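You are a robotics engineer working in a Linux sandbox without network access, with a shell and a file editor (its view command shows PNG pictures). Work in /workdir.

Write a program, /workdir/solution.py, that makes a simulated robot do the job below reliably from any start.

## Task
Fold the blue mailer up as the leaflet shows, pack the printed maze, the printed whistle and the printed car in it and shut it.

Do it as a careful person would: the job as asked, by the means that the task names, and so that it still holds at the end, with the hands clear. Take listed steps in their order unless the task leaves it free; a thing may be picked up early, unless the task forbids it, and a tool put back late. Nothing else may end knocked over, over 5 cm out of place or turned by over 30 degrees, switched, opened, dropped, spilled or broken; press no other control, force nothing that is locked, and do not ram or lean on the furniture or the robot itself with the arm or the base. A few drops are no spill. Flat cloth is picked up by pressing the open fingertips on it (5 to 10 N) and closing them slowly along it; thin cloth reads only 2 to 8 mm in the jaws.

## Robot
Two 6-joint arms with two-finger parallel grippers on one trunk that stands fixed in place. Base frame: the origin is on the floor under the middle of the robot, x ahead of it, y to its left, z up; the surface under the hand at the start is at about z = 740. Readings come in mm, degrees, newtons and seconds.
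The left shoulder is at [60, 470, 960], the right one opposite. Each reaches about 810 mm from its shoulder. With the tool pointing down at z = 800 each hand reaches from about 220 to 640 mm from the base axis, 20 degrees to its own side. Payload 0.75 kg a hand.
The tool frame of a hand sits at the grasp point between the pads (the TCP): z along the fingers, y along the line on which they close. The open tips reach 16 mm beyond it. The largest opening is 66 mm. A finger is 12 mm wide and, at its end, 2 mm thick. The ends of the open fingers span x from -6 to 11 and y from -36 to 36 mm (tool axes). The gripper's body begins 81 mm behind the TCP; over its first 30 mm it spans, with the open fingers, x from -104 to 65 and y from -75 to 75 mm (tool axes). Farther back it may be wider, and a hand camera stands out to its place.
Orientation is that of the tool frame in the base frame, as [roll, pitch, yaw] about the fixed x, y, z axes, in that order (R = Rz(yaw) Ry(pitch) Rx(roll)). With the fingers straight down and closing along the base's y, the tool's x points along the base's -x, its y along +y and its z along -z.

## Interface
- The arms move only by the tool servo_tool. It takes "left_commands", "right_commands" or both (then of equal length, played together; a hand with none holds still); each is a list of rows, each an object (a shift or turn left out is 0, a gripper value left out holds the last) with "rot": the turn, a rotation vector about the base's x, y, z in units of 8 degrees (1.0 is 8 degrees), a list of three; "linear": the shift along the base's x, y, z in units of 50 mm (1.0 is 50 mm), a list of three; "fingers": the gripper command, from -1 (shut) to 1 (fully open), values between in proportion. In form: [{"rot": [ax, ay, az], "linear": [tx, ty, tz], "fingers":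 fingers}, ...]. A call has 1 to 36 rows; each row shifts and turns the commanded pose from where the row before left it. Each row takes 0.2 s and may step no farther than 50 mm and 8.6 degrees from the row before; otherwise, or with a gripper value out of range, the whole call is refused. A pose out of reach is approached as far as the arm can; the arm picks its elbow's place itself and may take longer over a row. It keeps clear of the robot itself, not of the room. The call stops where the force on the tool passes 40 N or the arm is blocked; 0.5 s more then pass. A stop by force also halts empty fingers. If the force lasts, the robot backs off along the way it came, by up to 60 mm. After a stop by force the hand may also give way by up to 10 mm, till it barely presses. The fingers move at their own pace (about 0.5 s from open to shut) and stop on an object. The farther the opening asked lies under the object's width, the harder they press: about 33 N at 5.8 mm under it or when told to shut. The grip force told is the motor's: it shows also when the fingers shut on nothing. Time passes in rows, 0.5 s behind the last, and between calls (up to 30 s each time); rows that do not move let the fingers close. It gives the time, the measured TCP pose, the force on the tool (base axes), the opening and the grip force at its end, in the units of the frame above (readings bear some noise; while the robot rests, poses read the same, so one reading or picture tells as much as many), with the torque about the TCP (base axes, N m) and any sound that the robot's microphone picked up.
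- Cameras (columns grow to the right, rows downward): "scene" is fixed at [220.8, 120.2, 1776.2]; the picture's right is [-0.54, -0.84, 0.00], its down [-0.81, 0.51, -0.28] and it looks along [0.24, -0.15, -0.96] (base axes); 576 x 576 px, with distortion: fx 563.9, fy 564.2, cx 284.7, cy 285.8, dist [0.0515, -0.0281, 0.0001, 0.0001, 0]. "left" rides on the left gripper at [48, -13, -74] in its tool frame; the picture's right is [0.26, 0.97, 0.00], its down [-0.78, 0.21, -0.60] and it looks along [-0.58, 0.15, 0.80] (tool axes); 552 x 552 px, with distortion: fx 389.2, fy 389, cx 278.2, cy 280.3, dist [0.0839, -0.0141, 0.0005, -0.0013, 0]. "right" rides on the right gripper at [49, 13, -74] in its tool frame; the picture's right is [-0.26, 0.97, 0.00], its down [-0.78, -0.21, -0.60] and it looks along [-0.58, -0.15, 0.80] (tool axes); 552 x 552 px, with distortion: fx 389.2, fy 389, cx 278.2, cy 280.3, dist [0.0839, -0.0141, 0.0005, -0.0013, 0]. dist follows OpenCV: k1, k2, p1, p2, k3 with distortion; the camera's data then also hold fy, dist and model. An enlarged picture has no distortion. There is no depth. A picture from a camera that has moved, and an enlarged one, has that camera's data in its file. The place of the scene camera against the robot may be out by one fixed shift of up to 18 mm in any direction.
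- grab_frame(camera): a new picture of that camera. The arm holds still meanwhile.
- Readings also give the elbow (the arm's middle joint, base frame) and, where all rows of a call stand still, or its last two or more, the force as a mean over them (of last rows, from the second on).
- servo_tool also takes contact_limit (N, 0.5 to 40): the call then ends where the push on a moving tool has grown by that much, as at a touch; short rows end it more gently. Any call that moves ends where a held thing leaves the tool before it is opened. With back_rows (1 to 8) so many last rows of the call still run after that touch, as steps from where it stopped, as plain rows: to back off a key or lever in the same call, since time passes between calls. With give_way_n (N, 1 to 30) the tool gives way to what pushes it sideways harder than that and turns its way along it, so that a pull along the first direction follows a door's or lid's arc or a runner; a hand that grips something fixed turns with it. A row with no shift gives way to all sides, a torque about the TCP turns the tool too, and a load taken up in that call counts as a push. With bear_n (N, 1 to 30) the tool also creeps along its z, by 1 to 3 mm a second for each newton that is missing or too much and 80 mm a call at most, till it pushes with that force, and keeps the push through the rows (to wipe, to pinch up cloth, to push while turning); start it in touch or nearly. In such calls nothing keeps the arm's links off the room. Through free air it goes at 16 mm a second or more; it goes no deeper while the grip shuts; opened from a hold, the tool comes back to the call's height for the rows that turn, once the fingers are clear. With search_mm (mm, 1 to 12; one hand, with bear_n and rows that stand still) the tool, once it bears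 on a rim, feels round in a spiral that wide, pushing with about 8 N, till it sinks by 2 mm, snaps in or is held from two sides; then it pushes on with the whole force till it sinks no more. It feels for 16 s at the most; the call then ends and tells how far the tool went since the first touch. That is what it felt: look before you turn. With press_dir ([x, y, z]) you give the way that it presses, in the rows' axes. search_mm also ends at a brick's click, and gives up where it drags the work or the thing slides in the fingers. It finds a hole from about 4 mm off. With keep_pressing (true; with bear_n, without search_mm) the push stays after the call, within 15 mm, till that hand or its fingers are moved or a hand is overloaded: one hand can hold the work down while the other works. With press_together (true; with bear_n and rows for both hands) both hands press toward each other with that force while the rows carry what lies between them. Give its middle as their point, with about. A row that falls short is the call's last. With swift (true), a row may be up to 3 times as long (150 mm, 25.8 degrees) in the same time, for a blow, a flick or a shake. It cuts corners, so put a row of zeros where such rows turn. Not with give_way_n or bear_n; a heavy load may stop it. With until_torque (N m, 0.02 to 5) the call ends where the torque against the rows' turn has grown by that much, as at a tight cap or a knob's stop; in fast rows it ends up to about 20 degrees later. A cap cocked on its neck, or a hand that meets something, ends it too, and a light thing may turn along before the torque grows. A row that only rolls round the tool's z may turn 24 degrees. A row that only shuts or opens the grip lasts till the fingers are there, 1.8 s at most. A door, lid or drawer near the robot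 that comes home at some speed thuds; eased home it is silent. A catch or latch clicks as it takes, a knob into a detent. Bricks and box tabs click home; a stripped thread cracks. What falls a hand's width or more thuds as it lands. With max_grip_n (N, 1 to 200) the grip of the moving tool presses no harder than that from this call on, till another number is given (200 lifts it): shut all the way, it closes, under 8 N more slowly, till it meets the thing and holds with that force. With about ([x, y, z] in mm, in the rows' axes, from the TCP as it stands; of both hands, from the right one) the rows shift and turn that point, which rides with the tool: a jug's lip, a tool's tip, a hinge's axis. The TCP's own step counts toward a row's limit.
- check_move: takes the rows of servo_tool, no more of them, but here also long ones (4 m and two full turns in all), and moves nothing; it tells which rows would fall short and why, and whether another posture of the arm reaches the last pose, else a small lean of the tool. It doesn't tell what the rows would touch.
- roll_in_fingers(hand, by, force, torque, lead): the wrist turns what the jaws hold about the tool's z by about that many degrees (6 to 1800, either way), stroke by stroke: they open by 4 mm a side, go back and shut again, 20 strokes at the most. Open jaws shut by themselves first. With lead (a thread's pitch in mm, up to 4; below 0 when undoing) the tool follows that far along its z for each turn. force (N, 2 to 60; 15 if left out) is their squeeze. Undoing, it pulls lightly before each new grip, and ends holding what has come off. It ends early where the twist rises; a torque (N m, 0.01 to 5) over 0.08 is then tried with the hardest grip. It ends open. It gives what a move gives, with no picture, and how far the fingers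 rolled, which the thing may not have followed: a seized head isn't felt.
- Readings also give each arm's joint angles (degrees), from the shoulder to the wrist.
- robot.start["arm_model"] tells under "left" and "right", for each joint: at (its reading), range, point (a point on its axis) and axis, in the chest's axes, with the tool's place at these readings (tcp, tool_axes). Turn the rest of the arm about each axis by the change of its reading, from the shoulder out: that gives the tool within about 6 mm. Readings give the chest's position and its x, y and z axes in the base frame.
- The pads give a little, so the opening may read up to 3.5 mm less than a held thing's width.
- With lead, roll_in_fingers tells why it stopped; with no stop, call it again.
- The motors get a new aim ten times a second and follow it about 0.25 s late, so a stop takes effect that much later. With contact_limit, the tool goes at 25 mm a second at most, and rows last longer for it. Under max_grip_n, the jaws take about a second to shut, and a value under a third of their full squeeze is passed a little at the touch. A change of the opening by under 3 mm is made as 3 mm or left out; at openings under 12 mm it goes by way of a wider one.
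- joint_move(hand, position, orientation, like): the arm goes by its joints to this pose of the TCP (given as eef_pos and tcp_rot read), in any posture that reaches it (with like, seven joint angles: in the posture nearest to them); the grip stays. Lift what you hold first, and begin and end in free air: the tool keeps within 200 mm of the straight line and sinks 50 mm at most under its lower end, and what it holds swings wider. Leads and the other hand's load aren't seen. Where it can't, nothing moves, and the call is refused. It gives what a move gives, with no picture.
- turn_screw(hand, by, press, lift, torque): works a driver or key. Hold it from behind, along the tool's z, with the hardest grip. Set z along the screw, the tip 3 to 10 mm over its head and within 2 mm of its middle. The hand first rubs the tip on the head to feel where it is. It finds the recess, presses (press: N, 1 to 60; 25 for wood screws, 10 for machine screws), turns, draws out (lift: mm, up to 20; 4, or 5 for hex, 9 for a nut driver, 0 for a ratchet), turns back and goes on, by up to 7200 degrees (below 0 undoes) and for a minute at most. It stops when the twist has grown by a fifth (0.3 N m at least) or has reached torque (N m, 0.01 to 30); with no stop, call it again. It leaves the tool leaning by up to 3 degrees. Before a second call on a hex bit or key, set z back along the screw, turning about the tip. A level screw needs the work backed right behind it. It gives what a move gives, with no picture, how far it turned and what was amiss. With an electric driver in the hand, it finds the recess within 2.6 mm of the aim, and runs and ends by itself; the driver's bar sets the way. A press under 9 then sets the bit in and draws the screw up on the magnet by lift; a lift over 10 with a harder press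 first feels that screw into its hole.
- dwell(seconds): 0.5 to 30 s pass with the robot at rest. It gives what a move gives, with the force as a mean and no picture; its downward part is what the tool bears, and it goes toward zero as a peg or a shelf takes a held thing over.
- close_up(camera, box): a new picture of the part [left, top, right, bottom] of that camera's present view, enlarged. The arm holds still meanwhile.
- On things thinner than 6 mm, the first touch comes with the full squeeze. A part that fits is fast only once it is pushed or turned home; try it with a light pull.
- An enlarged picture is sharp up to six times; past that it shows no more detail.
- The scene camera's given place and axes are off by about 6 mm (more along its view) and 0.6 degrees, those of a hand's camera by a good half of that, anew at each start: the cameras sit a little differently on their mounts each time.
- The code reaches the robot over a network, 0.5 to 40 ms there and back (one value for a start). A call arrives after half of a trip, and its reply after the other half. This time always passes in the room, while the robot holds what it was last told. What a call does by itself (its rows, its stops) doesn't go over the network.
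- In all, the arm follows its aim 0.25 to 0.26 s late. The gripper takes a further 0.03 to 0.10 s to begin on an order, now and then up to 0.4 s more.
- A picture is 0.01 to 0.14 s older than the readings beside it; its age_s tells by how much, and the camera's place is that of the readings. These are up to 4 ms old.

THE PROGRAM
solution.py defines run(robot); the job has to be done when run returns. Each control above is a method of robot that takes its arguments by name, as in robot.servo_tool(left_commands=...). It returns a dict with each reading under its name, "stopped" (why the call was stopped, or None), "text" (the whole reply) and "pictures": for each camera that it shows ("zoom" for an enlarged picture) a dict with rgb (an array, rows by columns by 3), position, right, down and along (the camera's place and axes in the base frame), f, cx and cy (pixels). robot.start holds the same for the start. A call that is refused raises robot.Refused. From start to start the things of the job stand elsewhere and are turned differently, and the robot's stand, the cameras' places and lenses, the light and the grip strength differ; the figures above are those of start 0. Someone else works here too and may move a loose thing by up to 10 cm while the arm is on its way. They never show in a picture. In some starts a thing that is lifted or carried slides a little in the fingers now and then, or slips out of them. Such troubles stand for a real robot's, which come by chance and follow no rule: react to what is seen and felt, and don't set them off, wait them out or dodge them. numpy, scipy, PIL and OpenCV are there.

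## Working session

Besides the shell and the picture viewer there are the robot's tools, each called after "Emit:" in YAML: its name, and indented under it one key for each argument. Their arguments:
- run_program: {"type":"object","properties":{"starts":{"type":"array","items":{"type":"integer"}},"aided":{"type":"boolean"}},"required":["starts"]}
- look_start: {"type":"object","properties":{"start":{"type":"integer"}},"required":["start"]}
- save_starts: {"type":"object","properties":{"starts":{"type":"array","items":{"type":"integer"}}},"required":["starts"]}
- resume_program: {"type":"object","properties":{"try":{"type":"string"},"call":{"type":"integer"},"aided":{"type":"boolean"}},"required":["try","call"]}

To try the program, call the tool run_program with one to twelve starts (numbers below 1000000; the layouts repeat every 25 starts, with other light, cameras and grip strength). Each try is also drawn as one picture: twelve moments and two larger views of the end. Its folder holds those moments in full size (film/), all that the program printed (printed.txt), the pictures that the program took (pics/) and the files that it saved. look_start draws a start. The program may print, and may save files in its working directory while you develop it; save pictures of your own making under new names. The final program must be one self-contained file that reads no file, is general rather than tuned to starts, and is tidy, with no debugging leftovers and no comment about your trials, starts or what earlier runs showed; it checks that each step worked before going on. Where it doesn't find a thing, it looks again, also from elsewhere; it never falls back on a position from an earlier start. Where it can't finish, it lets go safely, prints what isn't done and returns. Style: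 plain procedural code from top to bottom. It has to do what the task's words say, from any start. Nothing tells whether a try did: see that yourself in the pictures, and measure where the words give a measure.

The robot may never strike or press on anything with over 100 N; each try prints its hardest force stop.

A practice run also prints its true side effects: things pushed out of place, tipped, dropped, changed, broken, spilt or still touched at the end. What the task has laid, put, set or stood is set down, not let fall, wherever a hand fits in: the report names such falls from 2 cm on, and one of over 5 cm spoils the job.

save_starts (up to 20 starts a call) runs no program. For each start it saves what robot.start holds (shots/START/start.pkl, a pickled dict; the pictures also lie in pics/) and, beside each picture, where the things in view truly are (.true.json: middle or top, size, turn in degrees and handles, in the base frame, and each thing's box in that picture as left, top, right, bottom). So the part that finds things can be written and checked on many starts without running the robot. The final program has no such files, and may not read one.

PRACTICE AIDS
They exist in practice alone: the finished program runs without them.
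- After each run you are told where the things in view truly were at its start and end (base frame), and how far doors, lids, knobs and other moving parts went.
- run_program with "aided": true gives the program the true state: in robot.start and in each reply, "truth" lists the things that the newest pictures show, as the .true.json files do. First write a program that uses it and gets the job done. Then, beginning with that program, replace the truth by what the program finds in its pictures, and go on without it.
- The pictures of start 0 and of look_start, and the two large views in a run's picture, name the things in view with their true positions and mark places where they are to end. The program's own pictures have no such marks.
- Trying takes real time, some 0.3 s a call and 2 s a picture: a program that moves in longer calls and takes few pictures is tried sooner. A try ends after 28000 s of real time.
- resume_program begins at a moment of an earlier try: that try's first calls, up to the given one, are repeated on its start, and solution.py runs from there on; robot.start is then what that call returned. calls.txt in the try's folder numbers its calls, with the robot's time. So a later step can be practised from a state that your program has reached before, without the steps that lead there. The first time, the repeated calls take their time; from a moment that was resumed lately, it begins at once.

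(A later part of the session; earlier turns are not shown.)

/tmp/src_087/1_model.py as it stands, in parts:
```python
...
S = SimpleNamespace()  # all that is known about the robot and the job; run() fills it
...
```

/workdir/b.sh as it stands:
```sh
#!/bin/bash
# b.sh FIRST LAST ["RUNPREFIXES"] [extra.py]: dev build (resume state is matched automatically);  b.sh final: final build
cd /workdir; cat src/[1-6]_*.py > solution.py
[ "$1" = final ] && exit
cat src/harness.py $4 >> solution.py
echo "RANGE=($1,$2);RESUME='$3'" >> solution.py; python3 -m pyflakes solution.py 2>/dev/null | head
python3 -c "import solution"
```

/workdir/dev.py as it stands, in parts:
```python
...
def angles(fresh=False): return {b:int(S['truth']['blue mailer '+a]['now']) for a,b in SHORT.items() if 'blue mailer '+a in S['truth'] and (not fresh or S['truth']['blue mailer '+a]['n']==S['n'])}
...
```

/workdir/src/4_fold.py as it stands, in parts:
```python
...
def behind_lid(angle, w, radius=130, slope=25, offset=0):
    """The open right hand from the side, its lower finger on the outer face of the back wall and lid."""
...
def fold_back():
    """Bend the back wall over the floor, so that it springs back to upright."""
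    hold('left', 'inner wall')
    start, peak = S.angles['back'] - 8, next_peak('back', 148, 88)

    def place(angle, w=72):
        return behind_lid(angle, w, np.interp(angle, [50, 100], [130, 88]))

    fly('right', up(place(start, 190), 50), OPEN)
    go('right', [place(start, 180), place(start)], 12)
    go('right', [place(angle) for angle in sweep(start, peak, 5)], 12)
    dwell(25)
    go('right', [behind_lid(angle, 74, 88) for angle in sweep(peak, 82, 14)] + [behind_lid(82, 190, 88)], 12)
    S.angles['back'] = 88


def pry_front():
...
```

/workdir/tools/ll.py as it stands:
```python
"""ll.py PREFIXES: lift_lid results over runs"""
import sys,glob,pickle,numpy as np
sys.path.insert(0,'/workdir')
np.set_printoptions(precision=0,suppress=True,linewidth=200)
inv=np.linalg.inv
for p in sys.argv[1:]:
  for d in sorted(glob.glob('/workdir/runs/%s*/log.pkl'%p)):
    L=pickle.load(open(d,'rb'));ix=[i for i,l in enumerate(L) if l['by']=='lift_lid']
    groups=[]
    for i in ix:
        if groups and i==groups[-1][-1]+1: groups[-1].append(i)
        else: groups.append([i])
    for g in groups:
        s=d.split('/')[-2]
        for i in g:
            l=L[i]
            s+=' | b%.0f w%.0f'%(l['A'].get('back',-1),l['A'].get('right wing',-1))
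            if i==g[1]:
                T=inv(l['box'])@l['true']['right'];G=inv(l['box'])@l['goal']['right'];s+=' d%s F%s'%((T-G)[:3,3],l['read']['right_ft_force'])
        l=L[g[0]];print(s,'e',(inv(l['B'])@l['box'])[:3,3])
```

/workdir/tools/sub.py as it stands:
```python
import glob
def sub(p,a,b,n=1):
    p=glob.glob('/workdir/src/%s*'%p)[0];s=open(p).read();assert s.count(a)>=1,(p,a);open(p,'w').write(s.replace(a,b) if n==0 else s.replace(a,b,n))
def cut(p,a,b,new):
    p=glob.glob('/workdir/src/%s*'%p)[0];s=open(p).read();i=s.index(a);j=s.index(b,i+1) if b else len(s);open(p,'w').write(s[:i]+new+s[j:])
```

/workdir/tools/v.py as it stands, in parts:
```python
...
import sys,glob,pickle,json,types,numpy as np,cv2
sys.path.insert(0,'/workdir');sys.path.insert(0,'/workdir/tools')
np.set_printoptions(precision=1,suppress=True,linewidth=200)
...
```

```bash
cd /workdir && cat runs/110*/out.txt | cut -c1-160 | grep -v "close " | head -120;  python3 tools/ll.py 110
```

```text
resumed 105_start39887 c157 mismatch 0.6
== step 3 call 157 t 313 real 0
   170 see 0.93 299,-97,-1.3 e5,8,0.6 wingR=43
170 lift_lid
   183 see 0.93 299,-98,-1.3 e5,6,0.6
   195 see 0.87 302,-94,0.8 e5,8,0.6 back=43
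195 drag
   216 see 0.92 400,-103,-1.0 e7,7,0.6 back=39
== step 4 call 216 t 455 real 96
216 fold_back
   228 see 0.92 400,-103,-0.9 e7,8,0.7
   237 see 0.80 398,-102,-1.3 e6,9,0.8 back=88 earBL=-20(-12) earBR=-14(-12) wingR=43(16)
== step 5 call 237 t 521 real 145
237 pry_front
   250 see 0.83 399,-103,-1.5 e7,8,0.5 earBL=-20(-12) wingR=43(16)
   263 see 0.82 399,-102,-0.8 e8,7,0.9 front=19(20) earBL=-20(-12) wingR=43(16)
263 lift_front
   274 see 0.80 398,-101,-0.9 e7,8,0.8 front=46 earBL=-20(-12) wingR=43(16)
274 fold_front
   287 see 0.79 398,-101,-1.0 e5,9,0.5 earBL=-20(-12) wingR=43(16)
   299 see 0.90 401,-103,-0.2 e8,7,0.8 front=88 topL=0 earFL=-12 earFR=-14 wingR=42(16)
== step 6 call 299 t 674 real 255
299 fold_ear right back
   310 see 0.87 400,-101,-0.2 e6,8,0.6 back=80 earBR=88 wingR=42(16)
310 fold_ear right front
   321 see 0.87 399,-100,-0.3 e6,9,0.6 front=82 earFR=91 wingR=41(16)
== step 7 call 321 t 770 real 324
321 fold_ear left back
   335 see 0.79 400,-101,-0.3 e7,9,0.6 wingR=40(16)
   345 see 0.83 401,-102,0.0 e7,8,1.0 earBL=90 wingR=39(16)
345 fold_ear left front
   356 see 0.88 400,-102,-0.2 e7,8,0.8 earFL=91 wingR=39(16)
== step 8 call 356 t 892 real 408
356 straighten back
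   365 see 0.86 401,-103,-0.2 e7,8,0.7 back=89 wingR=39(16)
365 straighten front
   373 see 0.86 401,-103,-0.1 e8,7,0.8 front=89 wingR=38(16)
373 pry_side left
   386 see 0.89 401,-103,-0.3 e7,8,0.7 innerL=16(18) wingR=39(16)
386 lift_side left
   398 see 0.89 400,-104,-0.6 e7,8,0.5 outerL=50 wingR=38(16)
398 roll_side left
    405 STOP stopped in row 3 (left hand): the held thing left the tool; the commanded pose is now the measured one ['wrapped', 'roll_side']
    414 heard click, click
   422 see 0.80 400,-104,0.7 e8,7,0.6 outerL=89 topL=82(80) innerL=98 wingR=38(16)
422 latch_side left
   433 see 0.82 401,-103,0.7 e8,7,0.7 topL=82(93) innerL=98(86) wingR=38(16)
== step 9 call 433 t 1062 real 542
433 flatten_wing right
   447 see 0.87 401,-103,0.8 e8,8,0.8 topL=82(93) innerL=98(86) wingR=38(16)
   456 see 0.88 400,-102,0.8 e7,8,0.7 lid=-0 topL=82(93) innerL=98(86) wingR=-7(-5)
456 pry_side right
   469 see 0.88 402,-101,1.2 e8,8,0.8 outerL=86(90) topL=81(93) innerL=98(87) innerR=15
469 lift_side right
   481 see 0.94 401,-101,1.4 e7,8,0.7 topL=81(93) innerL=98(87) outerR=51
481 roll_side right
    487 STOP stopped in row 3 (right hand): the held thing left the tool; the commanded pose is now the measured one ['wrapped', 'roll_side']
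    497 heard click, click
   505 see 0.80 401,-101,1.1 e8,8,0.8 outerL=86(90) topL=81(93) innerL=98(87) outerR=88(90) topR=82 innerR=98 earFR=90
505 latch_side right
   516 see 0.80 401,-101,1.2 e8,8,0.9 topL=81(93) innerL=98(87) topR=82(92) innerR=98(87)
== step 10 call 516 t 1244 real 680
516 pull
   529 see 0.75 395,-17,0.2 e6,7,0.6 topL=80(93) innerL=98(87) topR=83(92) innerR=98(87)
529 pack maze
   532 maze [375. 351.] 116 [47. 48.] [376.0, 344.0, 748.0] -155.0 0
   548 maze [410. -18.] 90 [45. 45.] [403.0, -24.0, 751.0] 180.0 0
548 pack whistle
   550 whistle [535. 352.] 25 [25. 50.] [548.0, 343.0, 748.0] 8.0 0
   566 whistle [401.  39.] -0 [27. 53.] [406.0, 28.0, 751.0] -17.0 0
566 pack car
   568 car [455. 353.] 25 [24. 52.] [456.0, 341.0, 749.0] -155.0 0
   584 car [408. -70.] 180 [23. 51.] [400.0, -78.0, 752.0] 179.0 0
   588 see 0.74 395,-17,-0.0 e7,6,0.7 topL=80(93) innerL=98(87) topR=82(92) innerR=98(87)
== step 11 call 588 t 1365 real 745
588 fold_tuck
   599 see 0.73 394,-15,0.1 e6,8,1.0 outerL=86(90) topL=80(93) innerL=98(87) topR=82(92) innerR=98(87)
   611 see 0.75 395,-14,0.2 e6,8,1.1 tuck=62 outerL=86(90) topL=80(93) innerL=98(87) topR=82(92) innerR=98(87)
611 fold_wing right
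   621 see 0.79 395,-14,0.2 e6,8,1.1 lid=-1(-4) outerL=84(90) topL=79(93) innerL=98(87) topR=82(92) innerR=98(87) wingR=96
621 fold_wing left
   634 see 0.81 394,-16,-0.2 e6,6,0.7 lid=-1 topL=80(92) innerL=98(87) topR=82(92) innerR=98(87)
   644 see 0.77 395,-15,-0.1 e6,7,0.9 lid=-1(-4) topL=80(92) innerL=98(87) wingL=94(96) topR=82(92) innerR=98(87)
== step 12 call 644 t 1520 real 859
644 close_lid
   657 see 0.79 394,-14,0.1 e5,8,1.0 lid=-1 topL=79(92) innerL=98(87) topR=82(92) innerR=98(87)
   670 see 0.80 395,-14,0.1 e6,9,0.9 back=91 lid=95(91) tuck=86(88) outerL=85(90) topL=78(92) innerL=97(87) topR=82(92) innerR=98(88) earBR=85(90)
== step 13 call 671 t 1603 real 919
110_start39887 | b-0 w43 | b-0 w43 d[0. 0. 2.] F[-11.4, -3.0, 9.2] | b-0 w43 | b10 w53 | b83 w64 | b85 w62 | b43 w43 e [5. 6. 0.]
```

```bash
cd /workdir && python3 - <<'E'
import sys
sys.path.insert(0,'/workdir/tools')
from sub import *
sub('4','''[behind_lid(82, 190, 88)], 12)
    S.angles['back'] = 88
''','''[behind_lid(82, 190, 88)], 12)
    S.angles['back'] = 88
    S.angles['right wing'] = min(S.angles['right wing'], 26)  # it has been pressed back against the table
''')
E
./b.sh 0 4
```

```text
(no output)
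```

Emit:
run_program:
  starts: [29,15,17,19,33,26,5,3,18,46]
  aided: true

```text
start 29: the program ran to its end; ended at 398 s after 191 calls; force stops 0; side effects: none; picture: runs/111_start29/film.png
truly, at the start (base frame, mm): blue mailer middle [308.0, -42.0, 741.0], turned -128.0 degrees; printed maze middle [358.0, 247.0, 748.0], turned 174.0 degrees; blue mailer inside top [311.0, -44.0, 743.0], turned -128.0 degrees; printed whistle middle [574.0, 185.0, 748.0], turned -88.0 degrees; printed car middle [487.0, 267.0, 749.0], turned 172.0 degrees; blue mailer back wall middle [380.0, -98.0, 741.0], turned to -0.0 degrees (shut 90.0, open 0.0); blue mailer left outer wall middle [386.0, 57.0, 741.0], turned to -0.0 degrees (shut 90.0, open 0.0); blue mailer left back ear middle [451.0, -6.0, 741.0], turned to 0.0 degrees (shut 90.0, open 0.0); transfer tape middle [285.0, 330.0, 750.0], turned -99.0 degrees; blue mailer front wall middle [237.0, 15.0, 741.0], turned to 0.0 degrees (shut 90.0, open 0.0); blue mailer left wall top middle [408.0, 85.0, 741.0], turned to 0.0 degrees (shut 90.0, open 0.0); blue mailer left front ear middle [309.0, 105.0, 741.0], turned to -0.0 degrees (shut 90.0, open 0.0); blue mailer left inner wall middle [430.0, 113.0, 741.0], turned to 0.0 degrees (shut 90.0, open 0.0); blue mailer right outer wall middle [230.0, -141.0, 741.0], turned to -0.0 degrees (shut 90.0, open 0.0); blue mailer lid middle [451.0, -154.0, 741.0], turned to -0.0 degrees (shut 90.0, open 0.0); blue mailer right back ear middle [307.0, -189.0, 741.0], turned to 0.0 degrees (shut 90.0, open 0.0)
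truly, at the end (base frame, mm): blue mailer middle [395.0, -107.0, 742.0], turned -92.0 degrees; printed maze middle [541.0, 340.0, 748.0], turned -156.0 degrees; blue mailer inside top [399.0, -107.0, 743.0], turned -92.0 degrees; printed whistle middle [473.0, 347.0, 748.0], turned 9.0 degrees; printed car middle [487.0, 267.0, 749.0], turned 172.0 degrees; blue mailer right lid wing middle [541.0, -215.0, 827.0], turned to 26.6 degrees (shut 90.0, open 0.0); blue mailer right wall top middle [390.0, -269.0, 742.0], turned to 0.7 degrees (shut 90.0, open 0.0); blue mailer right outer wall middle [392.0, -233.0, 742.0], turned to -0.0 degrees (shut 90.0, open 0.0); blue mailer right back ear middle [475.0, -226.0, 761.0], turned to 0.0 degrees (shut 90.0, open 0.0); blue mailer right inner wall middle [389.0, -304.0, 742.0], turned to -0.0 degrees (shut 90.0, open 0.0); transfer tape middle [285.0, 330.0, 750.0], turned -99.0 degrees; blue mailer right front ear middle [302.0, -221.0, 742.0], turned to 0.0 degrees (shut 90.0, open 0.0); blue mailer back wall middle [480.0, -109.0, 762.0], turned to 38.9 degrees (shut 90.0, open 0.0); blue mailer lid middle [550.0, -112.0, 818.0], turned to -0.8 degrees (shut 90.0, open 0.0); blue mailer front wall middle [304.0, -104.0, 742.0], turned to 0.7 degrees (shut 90.0, open 0.0); blue mailer tuck flap middle [618.0, -113.0, 871.0], turned to 0.2 degrees (shut 90.0, open 0.0)
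truly, parts that move: blue mailer back wall turns from 90 (shut) to 0 (open) degrees: -0 at the start, -0.1 to 85.9 on the way, 38.9 at the end; blue mailer left outer wall turns from 90 (shut) to 0 (open) degrees: -0 at the start, -0.1 to -0 on the way, -0 at the end; blue mailer left back ear turns from 90 (shut) to 0 (open) degrees: 0 at the start, -0.1 to 0.2 on the way, 0.2 at the end; blue mailer front wall turns from 90 (shut) to 0 (open) degrees: 0 at the start, 0 to 0.8 on the way, 0.7 at the end; blue mailer left wall top turns from 90 (shut) to 0 (open) degrees: 0 at the start, 0 to 0.7 on the way, 0.6 at the end; blue mailer left front ear turns from 90 (shut) to 0 (open) degrees: -0 at the start, -0 to -0 on the way, 0 at the end; blue mailer left inner wall turns from 90 (shut) to 0 (open) degrees: 0 at the start, 0 to 0 on the way, -0 at the end; blue mailer right outer wall turns from 90 (shut) to 0 (open) degrees: -0 at the start, -0.1 to -0 on the way, -0 at the end
ok

start 15: the program ran to its end; ended at 361 s after 182 calls; force stops 0; side effects: none; picture: runs/111_start15/film.png
truly, at the start (base frame, mm): blue mailer middle [304.0, -137.0, 741.0], turned -89.0 degrees; printed maze middle [382.0, 263.0, 748.0], turned -157.0 degrees; blue mailer inside top [308.0, -137.0, 743.0], turned -89.0 degrees; printed whistle middle [569.0, 77.0, 748.0], turned -37.0 degrees; printed car middle [356.0, 168.0, 749.0], turned -134.0 degrees; blue mailer back wall middle [395.0, -136.0, 741.0], turned to -0.0 degrees (shut 90.0, open 0.0); blue mailer lid middle [485.0, -134.0, 741.0], turned to -0.0 degrees (shut 90.0, open 0.0); blue mailer left back ear middle [392.0, -20.0, 741.0], turned to 0.0 degrees (shut 90.0, open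 0.0); blue mailer left lid wing middle [484.0, -28.0, 741.0], turned to 0.0 degrees (shut 90.0, open 0.0); blue mailer right back ear middle [396.0, -252.0, 741.0], turned to 0.0 degrees (shut 90.0, open 0.0); blue mailer right lid wing middle [487.0, -241.0, 741.0], turned to 0.0 degrees (shut 90.0, open 0.0); blue mailer left outer wall middle [302.0, -11.0, 741.0], turned to -0.0 degrees (shut 90.0, open 0.0); blue mailer tuck flap middle [571.0, -133.0, 741.0], turned to -0.0 degrees (shut 90.0, open 0.0); blue mailer right outer wall middle [306.0, -263.0, 741.0], turned to -0.0 degrees (shut 90.0, open 0.0); blue mailer left wall top middle [301.0, 25.0, 741.0], turned to 0.0 degrees (shut 90.0, open 0.0); blue mailer front wall middle [213.0, -139.0, 741.0], turned to 0.0 degrees (shut 90.0, open 0.0)
truly, at the end (base frame, mm): blue mailer middle [396.0, -102.0, 742.0], turned -91.0 degrees; printed maze middle [527.0, 270.0, 748.0], turned -155.0 degrees; blue mailer inside top [400.0, -102.0, 743.0], turned -91.0 degrees; printed whistle middle [544.0, 351.0, 748.0], turned 8.0 degrees; printed car middle [451.0, 350.0, 749.0], turned -154.0 degrees; blue mailer right inner wall middle [393.0, -299.0, 742.0], turned to 0.0 degrees (shut 90.0, open 0.0); blue mailer right front ear middle [304.0, -217.0, 742.0], turned to 0.0 degrees (shut 90.0, open 0.0); blue mailer right wall top middle [394.0, -264.0, 742.0], turned to 0.6 degrees (shut 90.0, open 0.0); blue mailer right outer wall middle [394.0, -228.0, 742.0], turned to 0.0 degrees (shut 90.0, open 0.0); blue mailer right back ear middle [478.0, -219.0, 761.0], turned to 0.0 degrees (shut 90.0, open 0.0); blue mailer front wall middle [305.0, -101.0, 742.0], turned to 0.1 degrees (shut 90.0, open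 0.0); transfer tape middle [235.0, 280.0, 750.0], turned -99.0 degrees; blue mailer right lid wing middle [542.0, -207.0, 828.0], turned to 29.2 degrees (shut 90.0, open 0.0); blue mailer back wall middle [480.0, -103.0, 762.0], turned to 38.9 degrees (shut 90.0, open 0.0); blue mailer lid middle [551.0, -104.0, 818.0], turned to -0.6 degrees (shut 90.0, open 0.0); blue mailer left inner wall middle [399.0, 95.0, 742.0], turned to -0.0 degrees (shut 90.0, open 0.0)
truly, parts that move: blue mailer back wall turns from 90 (shut) to 0 (open) degrees: -0 at the start, -0.1 to 85.9 on the way, 38.9 at the end; blue mailer lid turns from 90 (shut) to 0 (open) degrees: -0 at the start, -0.6 to 8.1 on the way, -0.6 at the end; blue mailer left back ear turns from 90 (shut) to 0 (open) degrees: 0 at the start, -0.1 to 0.2 on the way, 0.2 at the end; blue mailer left lid wing turns from 90 (shut) to 0 (open) degrees: 0 at the start, 0 to 0.4 on the way, 0.4 at the end; blue mailer right back ear turns from 90 (shut) to 0 (open) degrees: 0 at the start, -0.1 to 0 on the way, 0 at the end; blue mailer right lid wing turns from 90 (shut) to 0 (open) degrees: 0 at the start, 0 to 56 on the way, 29.2 at the end; blue mailer left outer wall turns from 90 (shut) to 0 (open) degrees: -0 at the start, -0.1 to -0 on the way, -0 at the end; blue mailer tuck flap turns from 90 (shut) to 0 (open) degrees: -0 at the start, -0 to 0.2 on the way, 0.2 at the end
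ok

start 17: the program ran to its end; ended at 436 s after 215 calls; force stops 0; side effects: none; picture: runs/111_start17/film.png
truly, at the start (base frame, mm): blue mailer middle [312.0, -73.0, 741.0], turned -123.0 degrees; printed maze middle [355.0, 224.0, 748.0], turned 174.0 degrees; blue mailer inside top [316.0, -75.0, 743.0], turned -123.0 degrees; printed whistle middle [561.0, 127.0, 748.0], turned -91.0 degrees; printed car middle [494.0, 166.0, 749.0], turned -137.0 degrees; blue mailer back wall middle [389.0, -123.0, 741.0], turned to -0.0 degrees (shut 90.0, open 0.0); blue mailer left outer wall middle [381.0, 33.0, 741.0], turned to -0.0 degrees (shut 90.0, open 0.0); blue mailer left back ear middle [451.0, -25.0, 741.0], turned to 0.0 degrees (shut 90.0, open 0.0); blue mailer front wall middle [236.0, -23.0, 741.0], turned to 0.0 degrees (shut 90.0, open 0.0); blue mailer left wall top middle [401.0, 63.0, 741.0], turned to 0.0 degrees (shut 90.0, open 0.0); blue mailer left front ear middle [300.0, 74.0, 741.0], turned to -0.0 degrees (shut 90.0, open 0.0); blue mailer right outer wall middle [243.0, -178.0, 741.0], turned to -0.0 degrees (shut 90.0, open 0.0); blue mailer right back ear middle [324.0, -219.0, 741.0], turned to 0.0 degrees (shut 90.0, open 0.0); blue mailer lid middle [464.0, -172.0, 741.0], turned to -0.0 degrees (shut 90.0, open 0.0); blue mailer left inner wall middle [420.0, 92.0, 741.0], turned to 0.0 degrees (shut 90.0, open 0.0); blue mailer left lid wing middle [523.0, -83.0, 741.0], turned to 0.0 degrees (shut 90.0, open 0.0)
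truly, at the end (base frame, mm): blue mailer middle [394.0, -97.0, 742.0], turned -91.0 degrees; printed maze middle [532.0, 350.0, 748.0], turned -155.0 degrees; blue mailer inside top [398.0, -97.0, 743.0], turned -91.0 degrees; printed whistle middle [390.0, 344.0, 748.0], turned -19.0 degrees; printed car middle [450.0, 351.0, 749.0], turned -155.0 degrees; blue mailer right inner wall middle [390.0, -294.0, 742.0], turned to -0.0 degrees (shut 90.0, open 0.0); blue mailer right wall top middle [391.0, -259.0, 742.0], turned to 0.6 degrees (shut 90.0, open 0.0); blue mailer right front ear middle [302.0, -212.0, 742.0], turned to 0.0 degrees (shut 90.0, open 0.0); blue mailer right outer wall middle [392.0, -223.0, 741.0], turned to -0.0 degrees (shut 90.0, open 0.0); blue mailer right back ear middle [475.0, -214.0, 761.0], turned to 0.0 degrees (shut 90.0, open 0.0); blue mailer front wall middle [302.0, -96.0, 742.0], turned to 0.1 degrees (shut 90.0, open 0.0); transfer tape middle [285.0, 230.0, 750.0], turned -99.0 degrees; blue mailer right lid wing middle [540.0, -202.0, 827.0], turned to 30.2 degrees (shut 90.0, open 0.0); blue mailer back wall middle [478.0, -98.0, 762.0], turned to 38.7 degrees (shut 90.0, open 0.0); blue mailer lid middle [549.0, -99.0, 817.0], turned to -0.8 degrees (shut 90.0, open 0.0); blue mailer left inner wall middle [397.0, 100.0, 742.0], turned to 0.0 degrees (shut 90.0, open 0.0)
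truly, parts that move: blue mailer back wall turns from 90 (shut) to 0 (open) degrees: -0 at the start, -0.1 to 85.8 on the way, 38.7 at the end; blue mailer left outer wall turns from 90 (shut) to 0 (open) degrees: -0 at the start, -0.1 to -0 on the way, -0 at the end; blue mailer left back ear turns from 90 (shut) to 0 (open) degrees: 0 at the start, -0.1 to 0.2 on the way, 0.2 at the end; blue mailer front wall turns from 90 (shut) to 0 (open) degrees: 0 at the start, 0 to 0.1 on the way, 0.1 at the end; blue mailer left wall top turns from 90 (shut) to 0 (open) degrees: 0 at the start, 0 to 0.6 on the way, 0.6 at the end; blue mailer left front ear turns from 90 (shut) to 0 (open) degrees: -0 at the start, -0 to 0.1 on the way, 0.1 at the end; blue mailer right outer wall turns from 90 (shut) to 0 (open) degrees: -0 at the start, -0.1 to 0.1 on the way, -0 at the end; blue mailer right back ear turns from 90 (shut) to 0 (open) degrees: 0 at the start, -0.2 to 0 on the way, 0 at the end
ok

start 19: the program ran to its end; ended at 422 s after 204 calls; force stops 0; side effects: none; picture: runs/111_start19/film.png
truly, at the start (base frame, mm): blue mailer middle [338.0, -56.0, 741.0], turned -121.0 degrees; printed maze middle [452.0, 262.0, 748.0], turned 177.0 degrees; blue mailer inside top [341.0, -58.0, 743.0], turned -121.0 degrees; printed whistle middle [570.0, 56.0, 748.0], turned -108.0 degrees; printed car middle [566.0, 221.0, 749.0], turned 163.0 degrees; transfer tape middle [285.0, 230.0, 750.0], turned -99.0 degrees; blue mailer left inner wall middle [438.0, 114.0, 741.0], turned to 0.0 degrees (shut 90.0, open 0.0); blue mailer left front ear middle [319.0, 90.0, 741.0], turned to -0.0 degrees (shut 90.0, open 0.0); blue mailer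 left wall top middle [420.0, 84.0, 741.0], turned to 0.0 degrees (shut 90.0, open 0.0); blue mailer front wall middle [259.0, -9.0, 741.0], turned to 0.0 degrees (shut 90.0, open 0.0); blue mailer left outer wall middle [402.0, 53.0, 741.0], turned to -0.0 degrees (shut 90.0, open 0.0); blue mailer right front ear middle [201.0, -110.0, 741.0], turned to -0.0 degrees (shut 90.0, open 0.0); blue mailer right outer wall middle [274.0, -164.0, 741.0], turned to -0.0 degrees (shut 90.0, open 0.0); blue mailer right wall top middle [255.0, -195.0, 741.0], turned to 0.0 degrees (shut 90.0, open 0.0); blue mailer back wall middle [417.0, -102.0, 741.0], turned to -0.0 degrees (shut 90.0, open 0.0); blue mailer right back ear middle [356.0, -202.0, 741.0], turned to 0.0 degrees (shut 90.0, open 0.0)
truly, at the end (base frame, mm): blue mailer middle [399.0, -95.0, 742.0], turned -89.0 degrees; printed maze middle [371.0, 351.0, 748.0], turned -153.0 degrees; blue mailer inside top [403.0, -95.0, 743.0], turned -89.0 degrees; printed whistle middle [546.0, 355.0, 748.0], turned 9.0 degrees; printed car middle [452.0, 356.0, 749.0], turned -154.0 degrees; blue mailer right wall top middle [402.0, -257.0, 742.0], turned to 0.8 degrees (shut 90.0, open 0.0); blue mailer right inner wall middle [403.0, -292.0, 742.0], turned to -0.0 degrees (shut 90.0, open 0.0); blue mailer right lid wing middle [550.0, -196.0, 826.0], turned to 25.3 degrees (shut 90.0, open 0.0); blue mailer right outer wall middle [402.0, -221.0, 741.0], turned to -0.0 degrees (shut 90.0, open 0.0); blue mailer right back ear middle [485.0, -210.0, 761.0], turned to 0.0 degrees (shut 90.0, open 0.0); blue mailer right front ear middle [311.0, -213.0, 742.0], turned to 0.0 degrees (shut 90.0, open 0.0); transfer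 tape middle [285.0, 230.0, 750.0], turned -99.0 degrees; blue mailer back wall middle [484.0, -94.0, 762.0], turned to 38.9 degrees (shut 90.0, open 0.0); blue mailer lid middle [554.0, -92.0, 818.0], turned to -0.7 degrees (shut 90.0, open 0.0); blue mailer front wall middle [308.0, -97.0, 742.0], turned to 0.2 degrees (shut 90.0, open 0.0); blue mailer tuck flap middle [622.0, -91.0, 871.0], turned to 0.2 degrees (shut 90.0, open 0.0)
truly, parts that move: blue mailer left inner wall turns from 90 (shut) to 0 (open) degrees: 0 at the start, 0 to 0 on the way, -0 at the end; blue mailer left front ear turns from 90 (shut) to 0 (open) degrees: -0 at the start, -0 to -0 on the way, 0 at the end; blue mailer left wall top turns from 90 (shut) to 0 (open) degrees: 0 at the start, 0 to 0.5 on the way, 0.5 at the end; blue mailer front wall turns from 90 (shut) to 0 (open) degrees: 0 at the start, 0 to 0.2 on the way, 0.2 at the end; blue mailer left outer wall turns from 90 (shut) to 0 (open) degrees: -0 at the start, -0.1 to -0 on the way, 0 at the end; blue mailer right front ear turns from 90 (shut) to 0 (open) degrees: -0 at the start, -0 to -0 on the way, 0 at the end; blue mailer right outer wall turns from 90 (shut) to 0 (open) degrees: -0 at the start, -0.1 to 0.1 on the way, -0 at the end; blue mailer right wall top turns from 90 (shut) to 0 (open) degrees: 0 at the start, 0 to 1.1 on the way, 0.8 at the end
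ok

start 33: the program ran to its end; ended at 406 s after 203 calls; force stops 0; side effects: none; picture: runs/111_start33/film.png
truly, at the start (base frame, mm): blue mailer middle [362.0, -28.0, 741.0], turned -52.0 degrees; printed maze middle [298.0, 242.0, 748.0], turned -149.0 degrees; blue mailer inside top [365.0, -25.0, 743.0], turned -52.0 degrees; printed whistle middle [643.0, 206.0, 748.0], turned -44.0 degrees; printed car middle [457.0, 259.0, 749.0], turned -139.0 degrees; transfer tape middle [285.0, 330.0, 750.0], turned -99.0 degrees; blue mailer front wall middle [290.0, -84.0, 741.0], turned to 0.0 degrees (shut 90.0, open 0.0); blue mailer right front ear middle [362.0, -175.0, 741.0], turned to -0.0 degrees (shut 90.0, open 0.0); blue mailer right outer wall middle [439.0, -127.0, 741.0], turned to -0.0 degrees (shut 90.0, open 0.0); blue mailer left lid wing middle [440.0, 168.0, 741.0], turned to 0.0 degrees (shut 90.0, open 0.0); blue mailer back wall middle [434.0, 29.0, 741.0], turned to -0.0 degrees (shut 90.0, open 0.0); blue mailer left front ear middle [219.0, 9.0, 741.0], turned to -0.0 degrees (shut 90.0, open 0.0); blue mailer right wall top middle [461.0, -155.0, 741.0], turned to 0.0 degrees (shut 90.0, open 0.0); blue mailer left outer wall middle [284.0, 72.0, 741.0], turned to -0.0 degrees (shut 90.0, open 0.0); blue mailer right back ear middle [504.0, -64.0, 741.0], turned to 0.0 degrees (shut 90.0, open 0.0); blue mailer right inner wall middle [483.0, -183.0, 741.0], turned to 0.0 degrees (shut 90.0, open 0.0)
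truly, at the end (base frame, mm): blue mailer middle [390.0, -101.0, 742.0], turned -89.0 degrees; printed maze middle [369.0, 349.0, 748.0], turned -156.0 degrees; blue mailer inside top [394.0, -101.0, 743.0], turned -89.0 degrees; printed car middle [445.0, 349.0, 749.0], turned -153.0 degrees; blue mailer right lid wing middle [539.0, -201.0, 829.0], turned to 29.4 degrees (shut 90.0, open 0.0); blue mailer right wall top middle [393.0, -263.0, 742.0], turned to 0.8 degrees (shut 90.0, open 0.0); blue mailer right outer wall middle [392.0, -227.0, 741.0], turned to -0.0 degrees (shut 90.0, open 0.0); transfer tape middle [285.0, 330.0, 750.0], turned -99.0 degrees; blue mailer right inner wall middle [394.0, -298.0, 742.0], turned to -0.1 degrees (shut 90.0, open 0.0); blue mailer right back ear middle [475.0, -216.0, 761.0], turned to 0.0 degrees (shut 90.0, open 0.0); blue mailer right front ear middle [302.0, -219.0, 742.0], turned to 0.1 degrees (shut 90.0, open 0.0); blue mailer back wall middle [474.0, -100.0, 762.0], turned to 39.5 degrees (shut 90.0, open 0.0); blue mailer lid middle [544.0, -98.0, 819.0], turned to -0.3 degrees (shut 90.0, open 0.0); blue mailer front wall middle [299.0, -103.0, 742.0], turned to 0.1 degrees (shut 90.0, open 0.0); blue mailer tuck flap middle [610.0, -97.0, 874.0], turned to 0.2 degrees (shut 90.0, open 0.0); blue mailer left inner wall middle [386.0, 96.0, 742.0], turned to -0.0 degrees (shut 90.0, open 0.0)
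truly, parts that move: blue mailer front wall turns from 90 (shut) to 0 (open) degrees: 0 at the start, 0 to 0.1 on the way, 0.1 at the end; blue mailer right front ear turns from 90 (shut) to 0 (open) degrees: -0 at the start, -0 to 0.1 on the way, 0.1 at the end; blue mailer right outer wall turns from 90 (shut) to 0 (open) degrees: -0 at the start, -0.1 to 0.1 on the way, -0 at the end; blue mailer left lid wing turns from 90 (shut) to 0 (open) degrees: 0 at the start, 0 to 0.5 on the way, 0.4 at the end; blue mailer back wall turns from 90 (shut) to 0 (open) degrees: -0 at the start, -0.1 to 86.6 on the way, 39.5 at the end; blue mailer left front ear turns from 90 (shut) to 0 (open) degrees: -0 at the start, -0 to -0 on the way, 0 at the end; blue mailer right wall top turns from 90 (shut) to 0 (open) degrees: 0 at the start, 0 to 1 on the way, 0.8 at the end; blue mailer left outer wall turns from 90 (shut) to 0 (open) degrees: -0 at the start, -0.1 to -0 on the way, -0 at the end
ok

start 26: the program ran to its end; ended at 418 s after 203 calls; force stops 0; side effects: none; picture: runs/111_start26/film.png
truly, at the start (base frame, mm): blue mailer middle [338.0, -37.0, 741.0], turned -126.0 degrees; printed maze middle [400.0, 268.0, 748.0], turned 179.0 degrees; blue mailer inside top [342.0, -39.0, 743.0], turned -126.0 degrees; printed whistle middle [596.0, 57.0, 748.0], turned -87.0 degrees; printed car middle [578.0, 177.0, 749.0], turned -169.0 degrees; transfer tape middle [285.0, 230.0, 750.0], turned -99.0 degrees; blue mailer back wall middle [413.0, -90.0, 741.0], turned to -0.0 degrees (shut 90.0, open 0.0); blue mailer right outer wall middle [265.0, -139.0, 741.0], turned to -0.0 degrees (shut 90.0, open 0.0); blue mailer right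 back ear middle [344.0, -184.0, 741.0], turned to 0.0 degrees (shut 90.0, open 0.0); blue mailer front wall middle [264.0, 16.0, 741.0], turned to 0.0 degrees (shut 90.0, open 0.0); blue mailer left inner wall middle [453.0, 124.0, 741.0], turned to 0.0 degrees (shut 90.0, open 0.0); blue mailer right wall top middle [244.0, -168.0, 741.0], turned to 0.0 degrees (shut 90.0, open 0.0); blue mailer left front ear middle [332.0, 110.0, 741.0], turned to -0.0 degrees (shut 90.0, open 0.0); blue mailer right front ear middle [197.0, -79.0, 741.0], turned to -0.0 degrees (shut 90.0, open 0.0); blue mailer lid middle [486.0, -142.0, 741.0], turned to -0.0 degrees (shut 90.0, open 0.0); blue mailer left wall top middle [432.0, 95.0, 741.0], turned to 0.0 degrees (shut 90.0, open 0.0)
truly, at the end (base frame, mm): blue mailer middle [396.0, -99.0, 742.0], turned -91.0 degrees; printed maze middle [371.0, 353.0, 748.0], turned -155.0 degrees; blue mailer inside top [400.0, -99.0, 743.0], turned -91.0 degrees; printed whistle middle [522.0, 356.0, 748.0], turned -172.0 degrees; printed car middle [451.0, 356.0, 749.0], turned -155.0 degrees; blue mailer right inner wall middle [394.0, -297.0, 742.0], turned to -0.0 degrees (shut 90.0, open 0.0); blue mailer right wall top middle [394.0, -261.0, 742.0], turned to 0.7 degrees (shut 90.0, open 0.0); blue mailer right front ear middle [305.0, -215.0, 742.0], turned to 0.0 degrees (shut 90.0, open 0.0); blue mailer right outer wall middle [395.0, -225.0, 742.0], turned to 0.0 degrees (shut 90.0, open 0.0); blue mailer right back ear middle [478.0, -217.0, 761.0], turned to 0.0 degrees (shut 90.0, open 0.0); transfer tape middle [285.0, 230.0, 750.0], turned -99.0 degrees; blue mailer front wall middle [305.0, -98.0, 742.0], turned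 to 0.1 degrees (shut 90.0, open 0.0); blue mailer right lid wing middle [544.0, -204.0, 827.0], turned to 27.6 degrees (shut 90.0, open 0.0); blue mailer back wall middle [481.0, -100.0, 762.0], turned to 38.7 degrees (shut 90.0, open 0.0); blue mailer lid middle [551.0, -101.0, 818.0], turned to -0.7 degrees (shut 90.0, open 0.0); blue mailer left inner wall middle [398.0, 98.0, 742.0], turned to -0.0 degrees (shut 90.0, open 0.0)
truly, parts that move: blue mailer back wall turns from 90 (shut) to 0 (open) degrees: -0 at the start, -0.1 to 85.6 on the way, 38.7 at the end; blue mailer right outer wall turns from 90 (shut) to 0 (open) degrees: -0 at the start, -0.1 to 0.1 on the way, 0 at the end; blue mailer right back ear turns from 90 (shut) to 0 (open) degrees: 0 at the start, -0.1 to 0 on the way, 0 at the end; blue mailer front wall turns from 90 (shut) to 0 (open) degrees: 0 at the start, 0 to 0.1 on the way, 0.1 at the end; blue mailer left inner wall turns from 90 (shut) to 0 (open) degrees: 0 at the start, 0 to 0 on the way, -0 at the end; blue mailer right wall top turns from 90 (shut) to 0 (open) degrees: 0 at the start, 0 to 0.7 on the way, 0.7 at the end; blue mailer left front ear turns from 90 (shut) to 0 (open) degrees: -0 at the start, -0 to -0 on the way, 0 at the end; blue mailer right front ear turns from 90 (shut) to 0 (open) degrees: -0 at the start, -0 to -0 on the way, 0 at the end
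ok

start 5: the program ran to its end; ended at 360 s after 172 calls; force stops 0; side effects: none; picture: runs/111_start5/film.png
truly, at the start (base frame, mm): blue mailer middle [297.0, -59.0, 741.0], turned -75.0 degrees; printed maze middle [422.0, 209.0, 748.0], turned -171.0 degrees; blue mailer inside top [301.0, -58.0, 743.0], turned -75.0 degrees; printed whistle middle [569.0, 135.0, 748.0], turned -95.0 degrees; printed car middle [546.0, 260.0, 749.0], turned 171.0 degrees; blue mailer back wall middle [386.0, -36.0, 741.0], turned to -0.0 degrees (shut 90.0, open 0.0); blue mailer right back ear middle [414.0, -149.0, 741.0], turned to 0.0 degrees (shut 90.0, open 0.0); blue mailer left back ear middle [355.0, 76.0, 741.0], turned to 0.0 degrees (shut 90.0, open 0.0); blue mailer right outer wall middle [329.0, -181.0, 741.0], turned to -0.0 degrees (shut 90.0, open 0.0); blue mailer lid middle [473.0, -13.0, 741.0], turned to -0.0 degrees (shut 90.0, open 0.0); blue mailer left outer wall middle [265.0, 63.0, 741.0], turned to -0.0 degrees (shut 90.0, open 0.0); blue mailer front wall middle [209.0, -82.0, 741.0], turned to 0.0 degrees (shut 90.0, open 0.0); blue mailer right wall top middle [338.0, -216.0, 741.0], turned to 0.0 degrees (shut 90.0, open 0.0); blue mailer right lid wing middle [500.0, -116.0, 741.0], turned to 0.0 degrees (shut 90.0, open 0.0); blue mailer left lid wing middle [446.0, 90.0, 741.0], turned to 0.0 degrees (shut 90.0, open 0.0); blue mailer left wall top middle [256.0, 97.0, 741.0], turned to 0.0 degrees (shut 90.0, open 0.0)
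truly, at the end (base frame, mm): blue mailer middle [389.0, -104.0, 742.0], turned -91.0 degrees; printed maze middle [532.0, 347.0, 748.0], turned -156.0 degrees; blue mailer inside top [393.0, -104.0, 743.0], turned -91.0 degrees; printed whistle middle [442.0, 346.0, 748.0], turned -176.0 degrees; printed car middle [546.0, 260.0, 749.0], turned 171.0 degrees; blue mailer right lid wing middle [536.0, -209.0, 827.0], turned to 28.1 degrees (shut 90.0, open 0.0); blue mailer right wall top middle [387.0, -265.0, 742.0], turned to 0.6 degrees (shut 90.0, open 0.0); blue mailer right outer wall middle [387.0, -230.0, 741.0], turned to -0.0 degrees (shut 90.0, open 0.0); blue mailer right inner wall middle [387.0, -301.0, 742.0], turned to -0.0 degrees (shut 90.0, open 0.0); blue mailer right back ear middle [471.0, -221.0, 761.0], turned to 0.0 degrees (shut 90.0, open 0.0); transfer tape middle [285.0, 280.0, 750.0], turned -99.0 degrees; blue mailer right front ear middle [297.0, -219.0, 742.0], turned to 0.0 degrees (shut 90.0, open 0.0); blue mailer back wall middle [473.0, -105.0, 762.0], turned to 38.8 degrees (shut 90.0, open 0.0); blue mailer lid middle [544.0, -105.0, 818.0], turned to -0.8 degrees (shut 90.0, open 0.0); blue mailer front wall middle [298.0, -102.0, 742.0], turned to 0.2 degrees (shut 90.0, open 0.0); blue mailer tuck flap middle [612.0, -106.0, 871.0], turned to 0.2 degrees (shut 90.0, open 0.0)
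truly, parts that move: blue mailer back wall turns from 90 (shut) to 0 (open) degrees: -0 at the start, -0.1 to 85.6 on the way, 38.8 at the end; blue mailer right back ear turns from 90 (shut) to 0 (open) degrees: 0 at the start, -0.1 to 0 on the way, 0 at the end; blue mailer left back ear turns from 90 (shut) to 0 (open) degrees: 0 at the start, 0 to 0.2 on the way, 0.2 at the end; blue mailer right outer wall turns from 90 (shut) to 0 (open) degrees: -0 at the start, -0.1 to 0.1 on the way, -0 at the end; blue mailer lid turns from 90 (shut) to 0 (open) degrees: -0 at the start, -0.8 to 8.1 on the way, -0.8 at the end; blue mailer left outer wall turns from 90 (shut) to 0 (open) degrees: -0 at the start, -0.1 to -0 on the way, -0 at the end; blue mailer front wall turns from 90 (shut) to 0 (open) degrees: 0 at the start, 0 to 0.2 on the way, 0.2 at the end; blue mailer right wall top turns from 90 (shut) to 0 (open) degrees: 0 at the start, 0 to 0.6 on the way, 0.6 at the end
ok

start 3: the program ran to its end; ended at 379 s after 184 calls; force stops 0; side effects: none; picture: runs/111_start3/film.png
truly, at the start (base frame, mm): blue mailer middle [325.0, -43.0, 741.0], turned -85.0 degrees; printed maze middle [397.0, 268.0, 748.0], turned -177.0 degrees; blue mailer inside top [329.0, -43.0, 743.0], turned -85.0 degrees; printed whistle middle [603.0, 107.0, 748.0], turned -79.0 degrees; printed car middle [510.0, 215.0, 749.0], turned -163.0 degrees; blue mailer back wall middle [417.0, -36.0, 741.0], turned to -0.0 degrees (shut 90.0, open 0.0); blue mailer right outer wall middle [336.0, -169.0, 741.0], turned to -0.0 degrees (shut 90.0, open 0.0); blue mailer front wall middle [234.0, -51.0, 741.0], turned to 0.0 degrees (shut 90.0, open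 0.0); blue mailer right back ear middle [425.0, -152.0, 741.0], turned to 0.0 degrees (shut 90.0, open 0.0); blue mailer left outer wall middle [315.0, 82.0, 741.0], turned to -0.0 degrees (shut 90.0, open 0.0); blue mailer right wall top middle [339.0, -205.0, 741.0], turned to 0.0 degrees (shut 90.0, open 0.0); blue mailer left back ear middle [406.0, 80.0, 741.0], turned to 0.0 degrees (shut 90.0, open 0.0); blue mailer right front ear middle [245.0, -167.0, 741.0], turned to -0.0 degrees (shut 90.0, open 0.0); blue mailer lid middle [506.0, -29.0, 741.0], turned to -0.0 degrees (shut 90.0, open 0.0); blue mailer left front ear middle [226.0, 65.0, 741.0], turned to -0.0 degrees (shut 90.0, open 0.0); blue mailer right lid wing middle [515.0, -134.0, 741.0], turned to 0.0 degrees (shut 90.0, open 0.0)
truly, at the end (base frame, mm): blue mailer middle [399.0, -100.0, 742.0], turned -91.0 degrees; printed maze middle [379.0, 349.0, 748.0], turned -155.0 degrees; blue mailer inside top [403.0, -100.0, 743.0], turned -91.0 degrees; printed whistle middle [552.0, 352.0, 748.0], turned 11.0 degrees; printed car middle [456.0, 349.0, 749.0], turned -156.0 degrees; blue mailer right lid wing middle [546.0, -207.0, 825.0], turned to 23.3 degrees (shut 90.0, open 0.0); blue mailer right wall top middle [395.0, -261.0, 742.0], turned to 0.6 degrees (shut 90.0, open 0.0); blue mailer right outer wall middle [396.0, -226.0, 742.0], turned to 0.0 degrees (shut 90.0, open 0.0); blue mailer right back ear middle [479.0, -218.0, 761.0], turned to 0.0 degrees (shut 90.0, open 0.0); blue mailer right inner wall middle [394.0, -297.0, 742.0], turned to -0.0 degrees (shut 90.0, open 0.0); blue mailer right front ear middle [306.0, -214.0, 742.0], turned to 0.1 degrees (shut 90.0, open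 0.0); transfer tape middle [285.0, 230.0, 750.0], turned -99.0 degrees; blue mailer lid middle [554.0, -103.0, 818.0], turned to -0.7 degrees (shut 90.0, open 0.0); blue mailer back wall middle [483.0, -102.0, 762.0], turned to 38.7 degrees (shut 90.0, open 0.0); blue mailer front wall middle [308.0, -98.0, 742.0], turned to 0.1 degrees (shut 90.0, open 0.0); blue mailer tuck flap middle [622.0, -105.0, 871.0], turned to 0.2 degrees (shut 90.0, open 0.0)
truly, parts that move: blue mailer back wall turns from 90 (shut) to 0 (open) degrees: -0 at the start, -0.1 to 85.9 on the way, 38.7 at the end; blue mailer right outer wall turns from 90 (shut) to 0 (open) degrees: -0 at the start, -0.1 to 0.1 on the way, 0 at the end; blue mailer front wall turns from 90 (shut) to 0 (open) degrees: 0 at the start, 0 to 0.1 on the way, 0.1 at the end; blue mailer right back ear turns from 90 (shut) to 0 (open) degrees: 0 at the start, -0.1 to 0.1 on the way, 0 at the end; blue mailer left outer wall turns from 90 (shut) to 0 (open) degrees: -0 at the start, -0.1 to -0 on the way, -0 at the end; blue mailer right wall top turns from 90 (shut) to 0 (open) degrees: 0 at the start, 0 to 0.6 on the way, 0.6 at the end; blue mailer left back ear turns from 90 (shut) to 0 (open) degrees: 0 at the start, -0.1 to 0.2 on the way, 0.2 at the end; blue mailer right front ear turns from 90 (shut) to 0 (open) degrees: -0 at the start, -0 to 0.1 on the way, 0.1 at the end
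ok

start 18: the program ran to its end; ended at 514 s after 240 calls; force stops 0; side effects: none; picture: runs/111_start18/film.png
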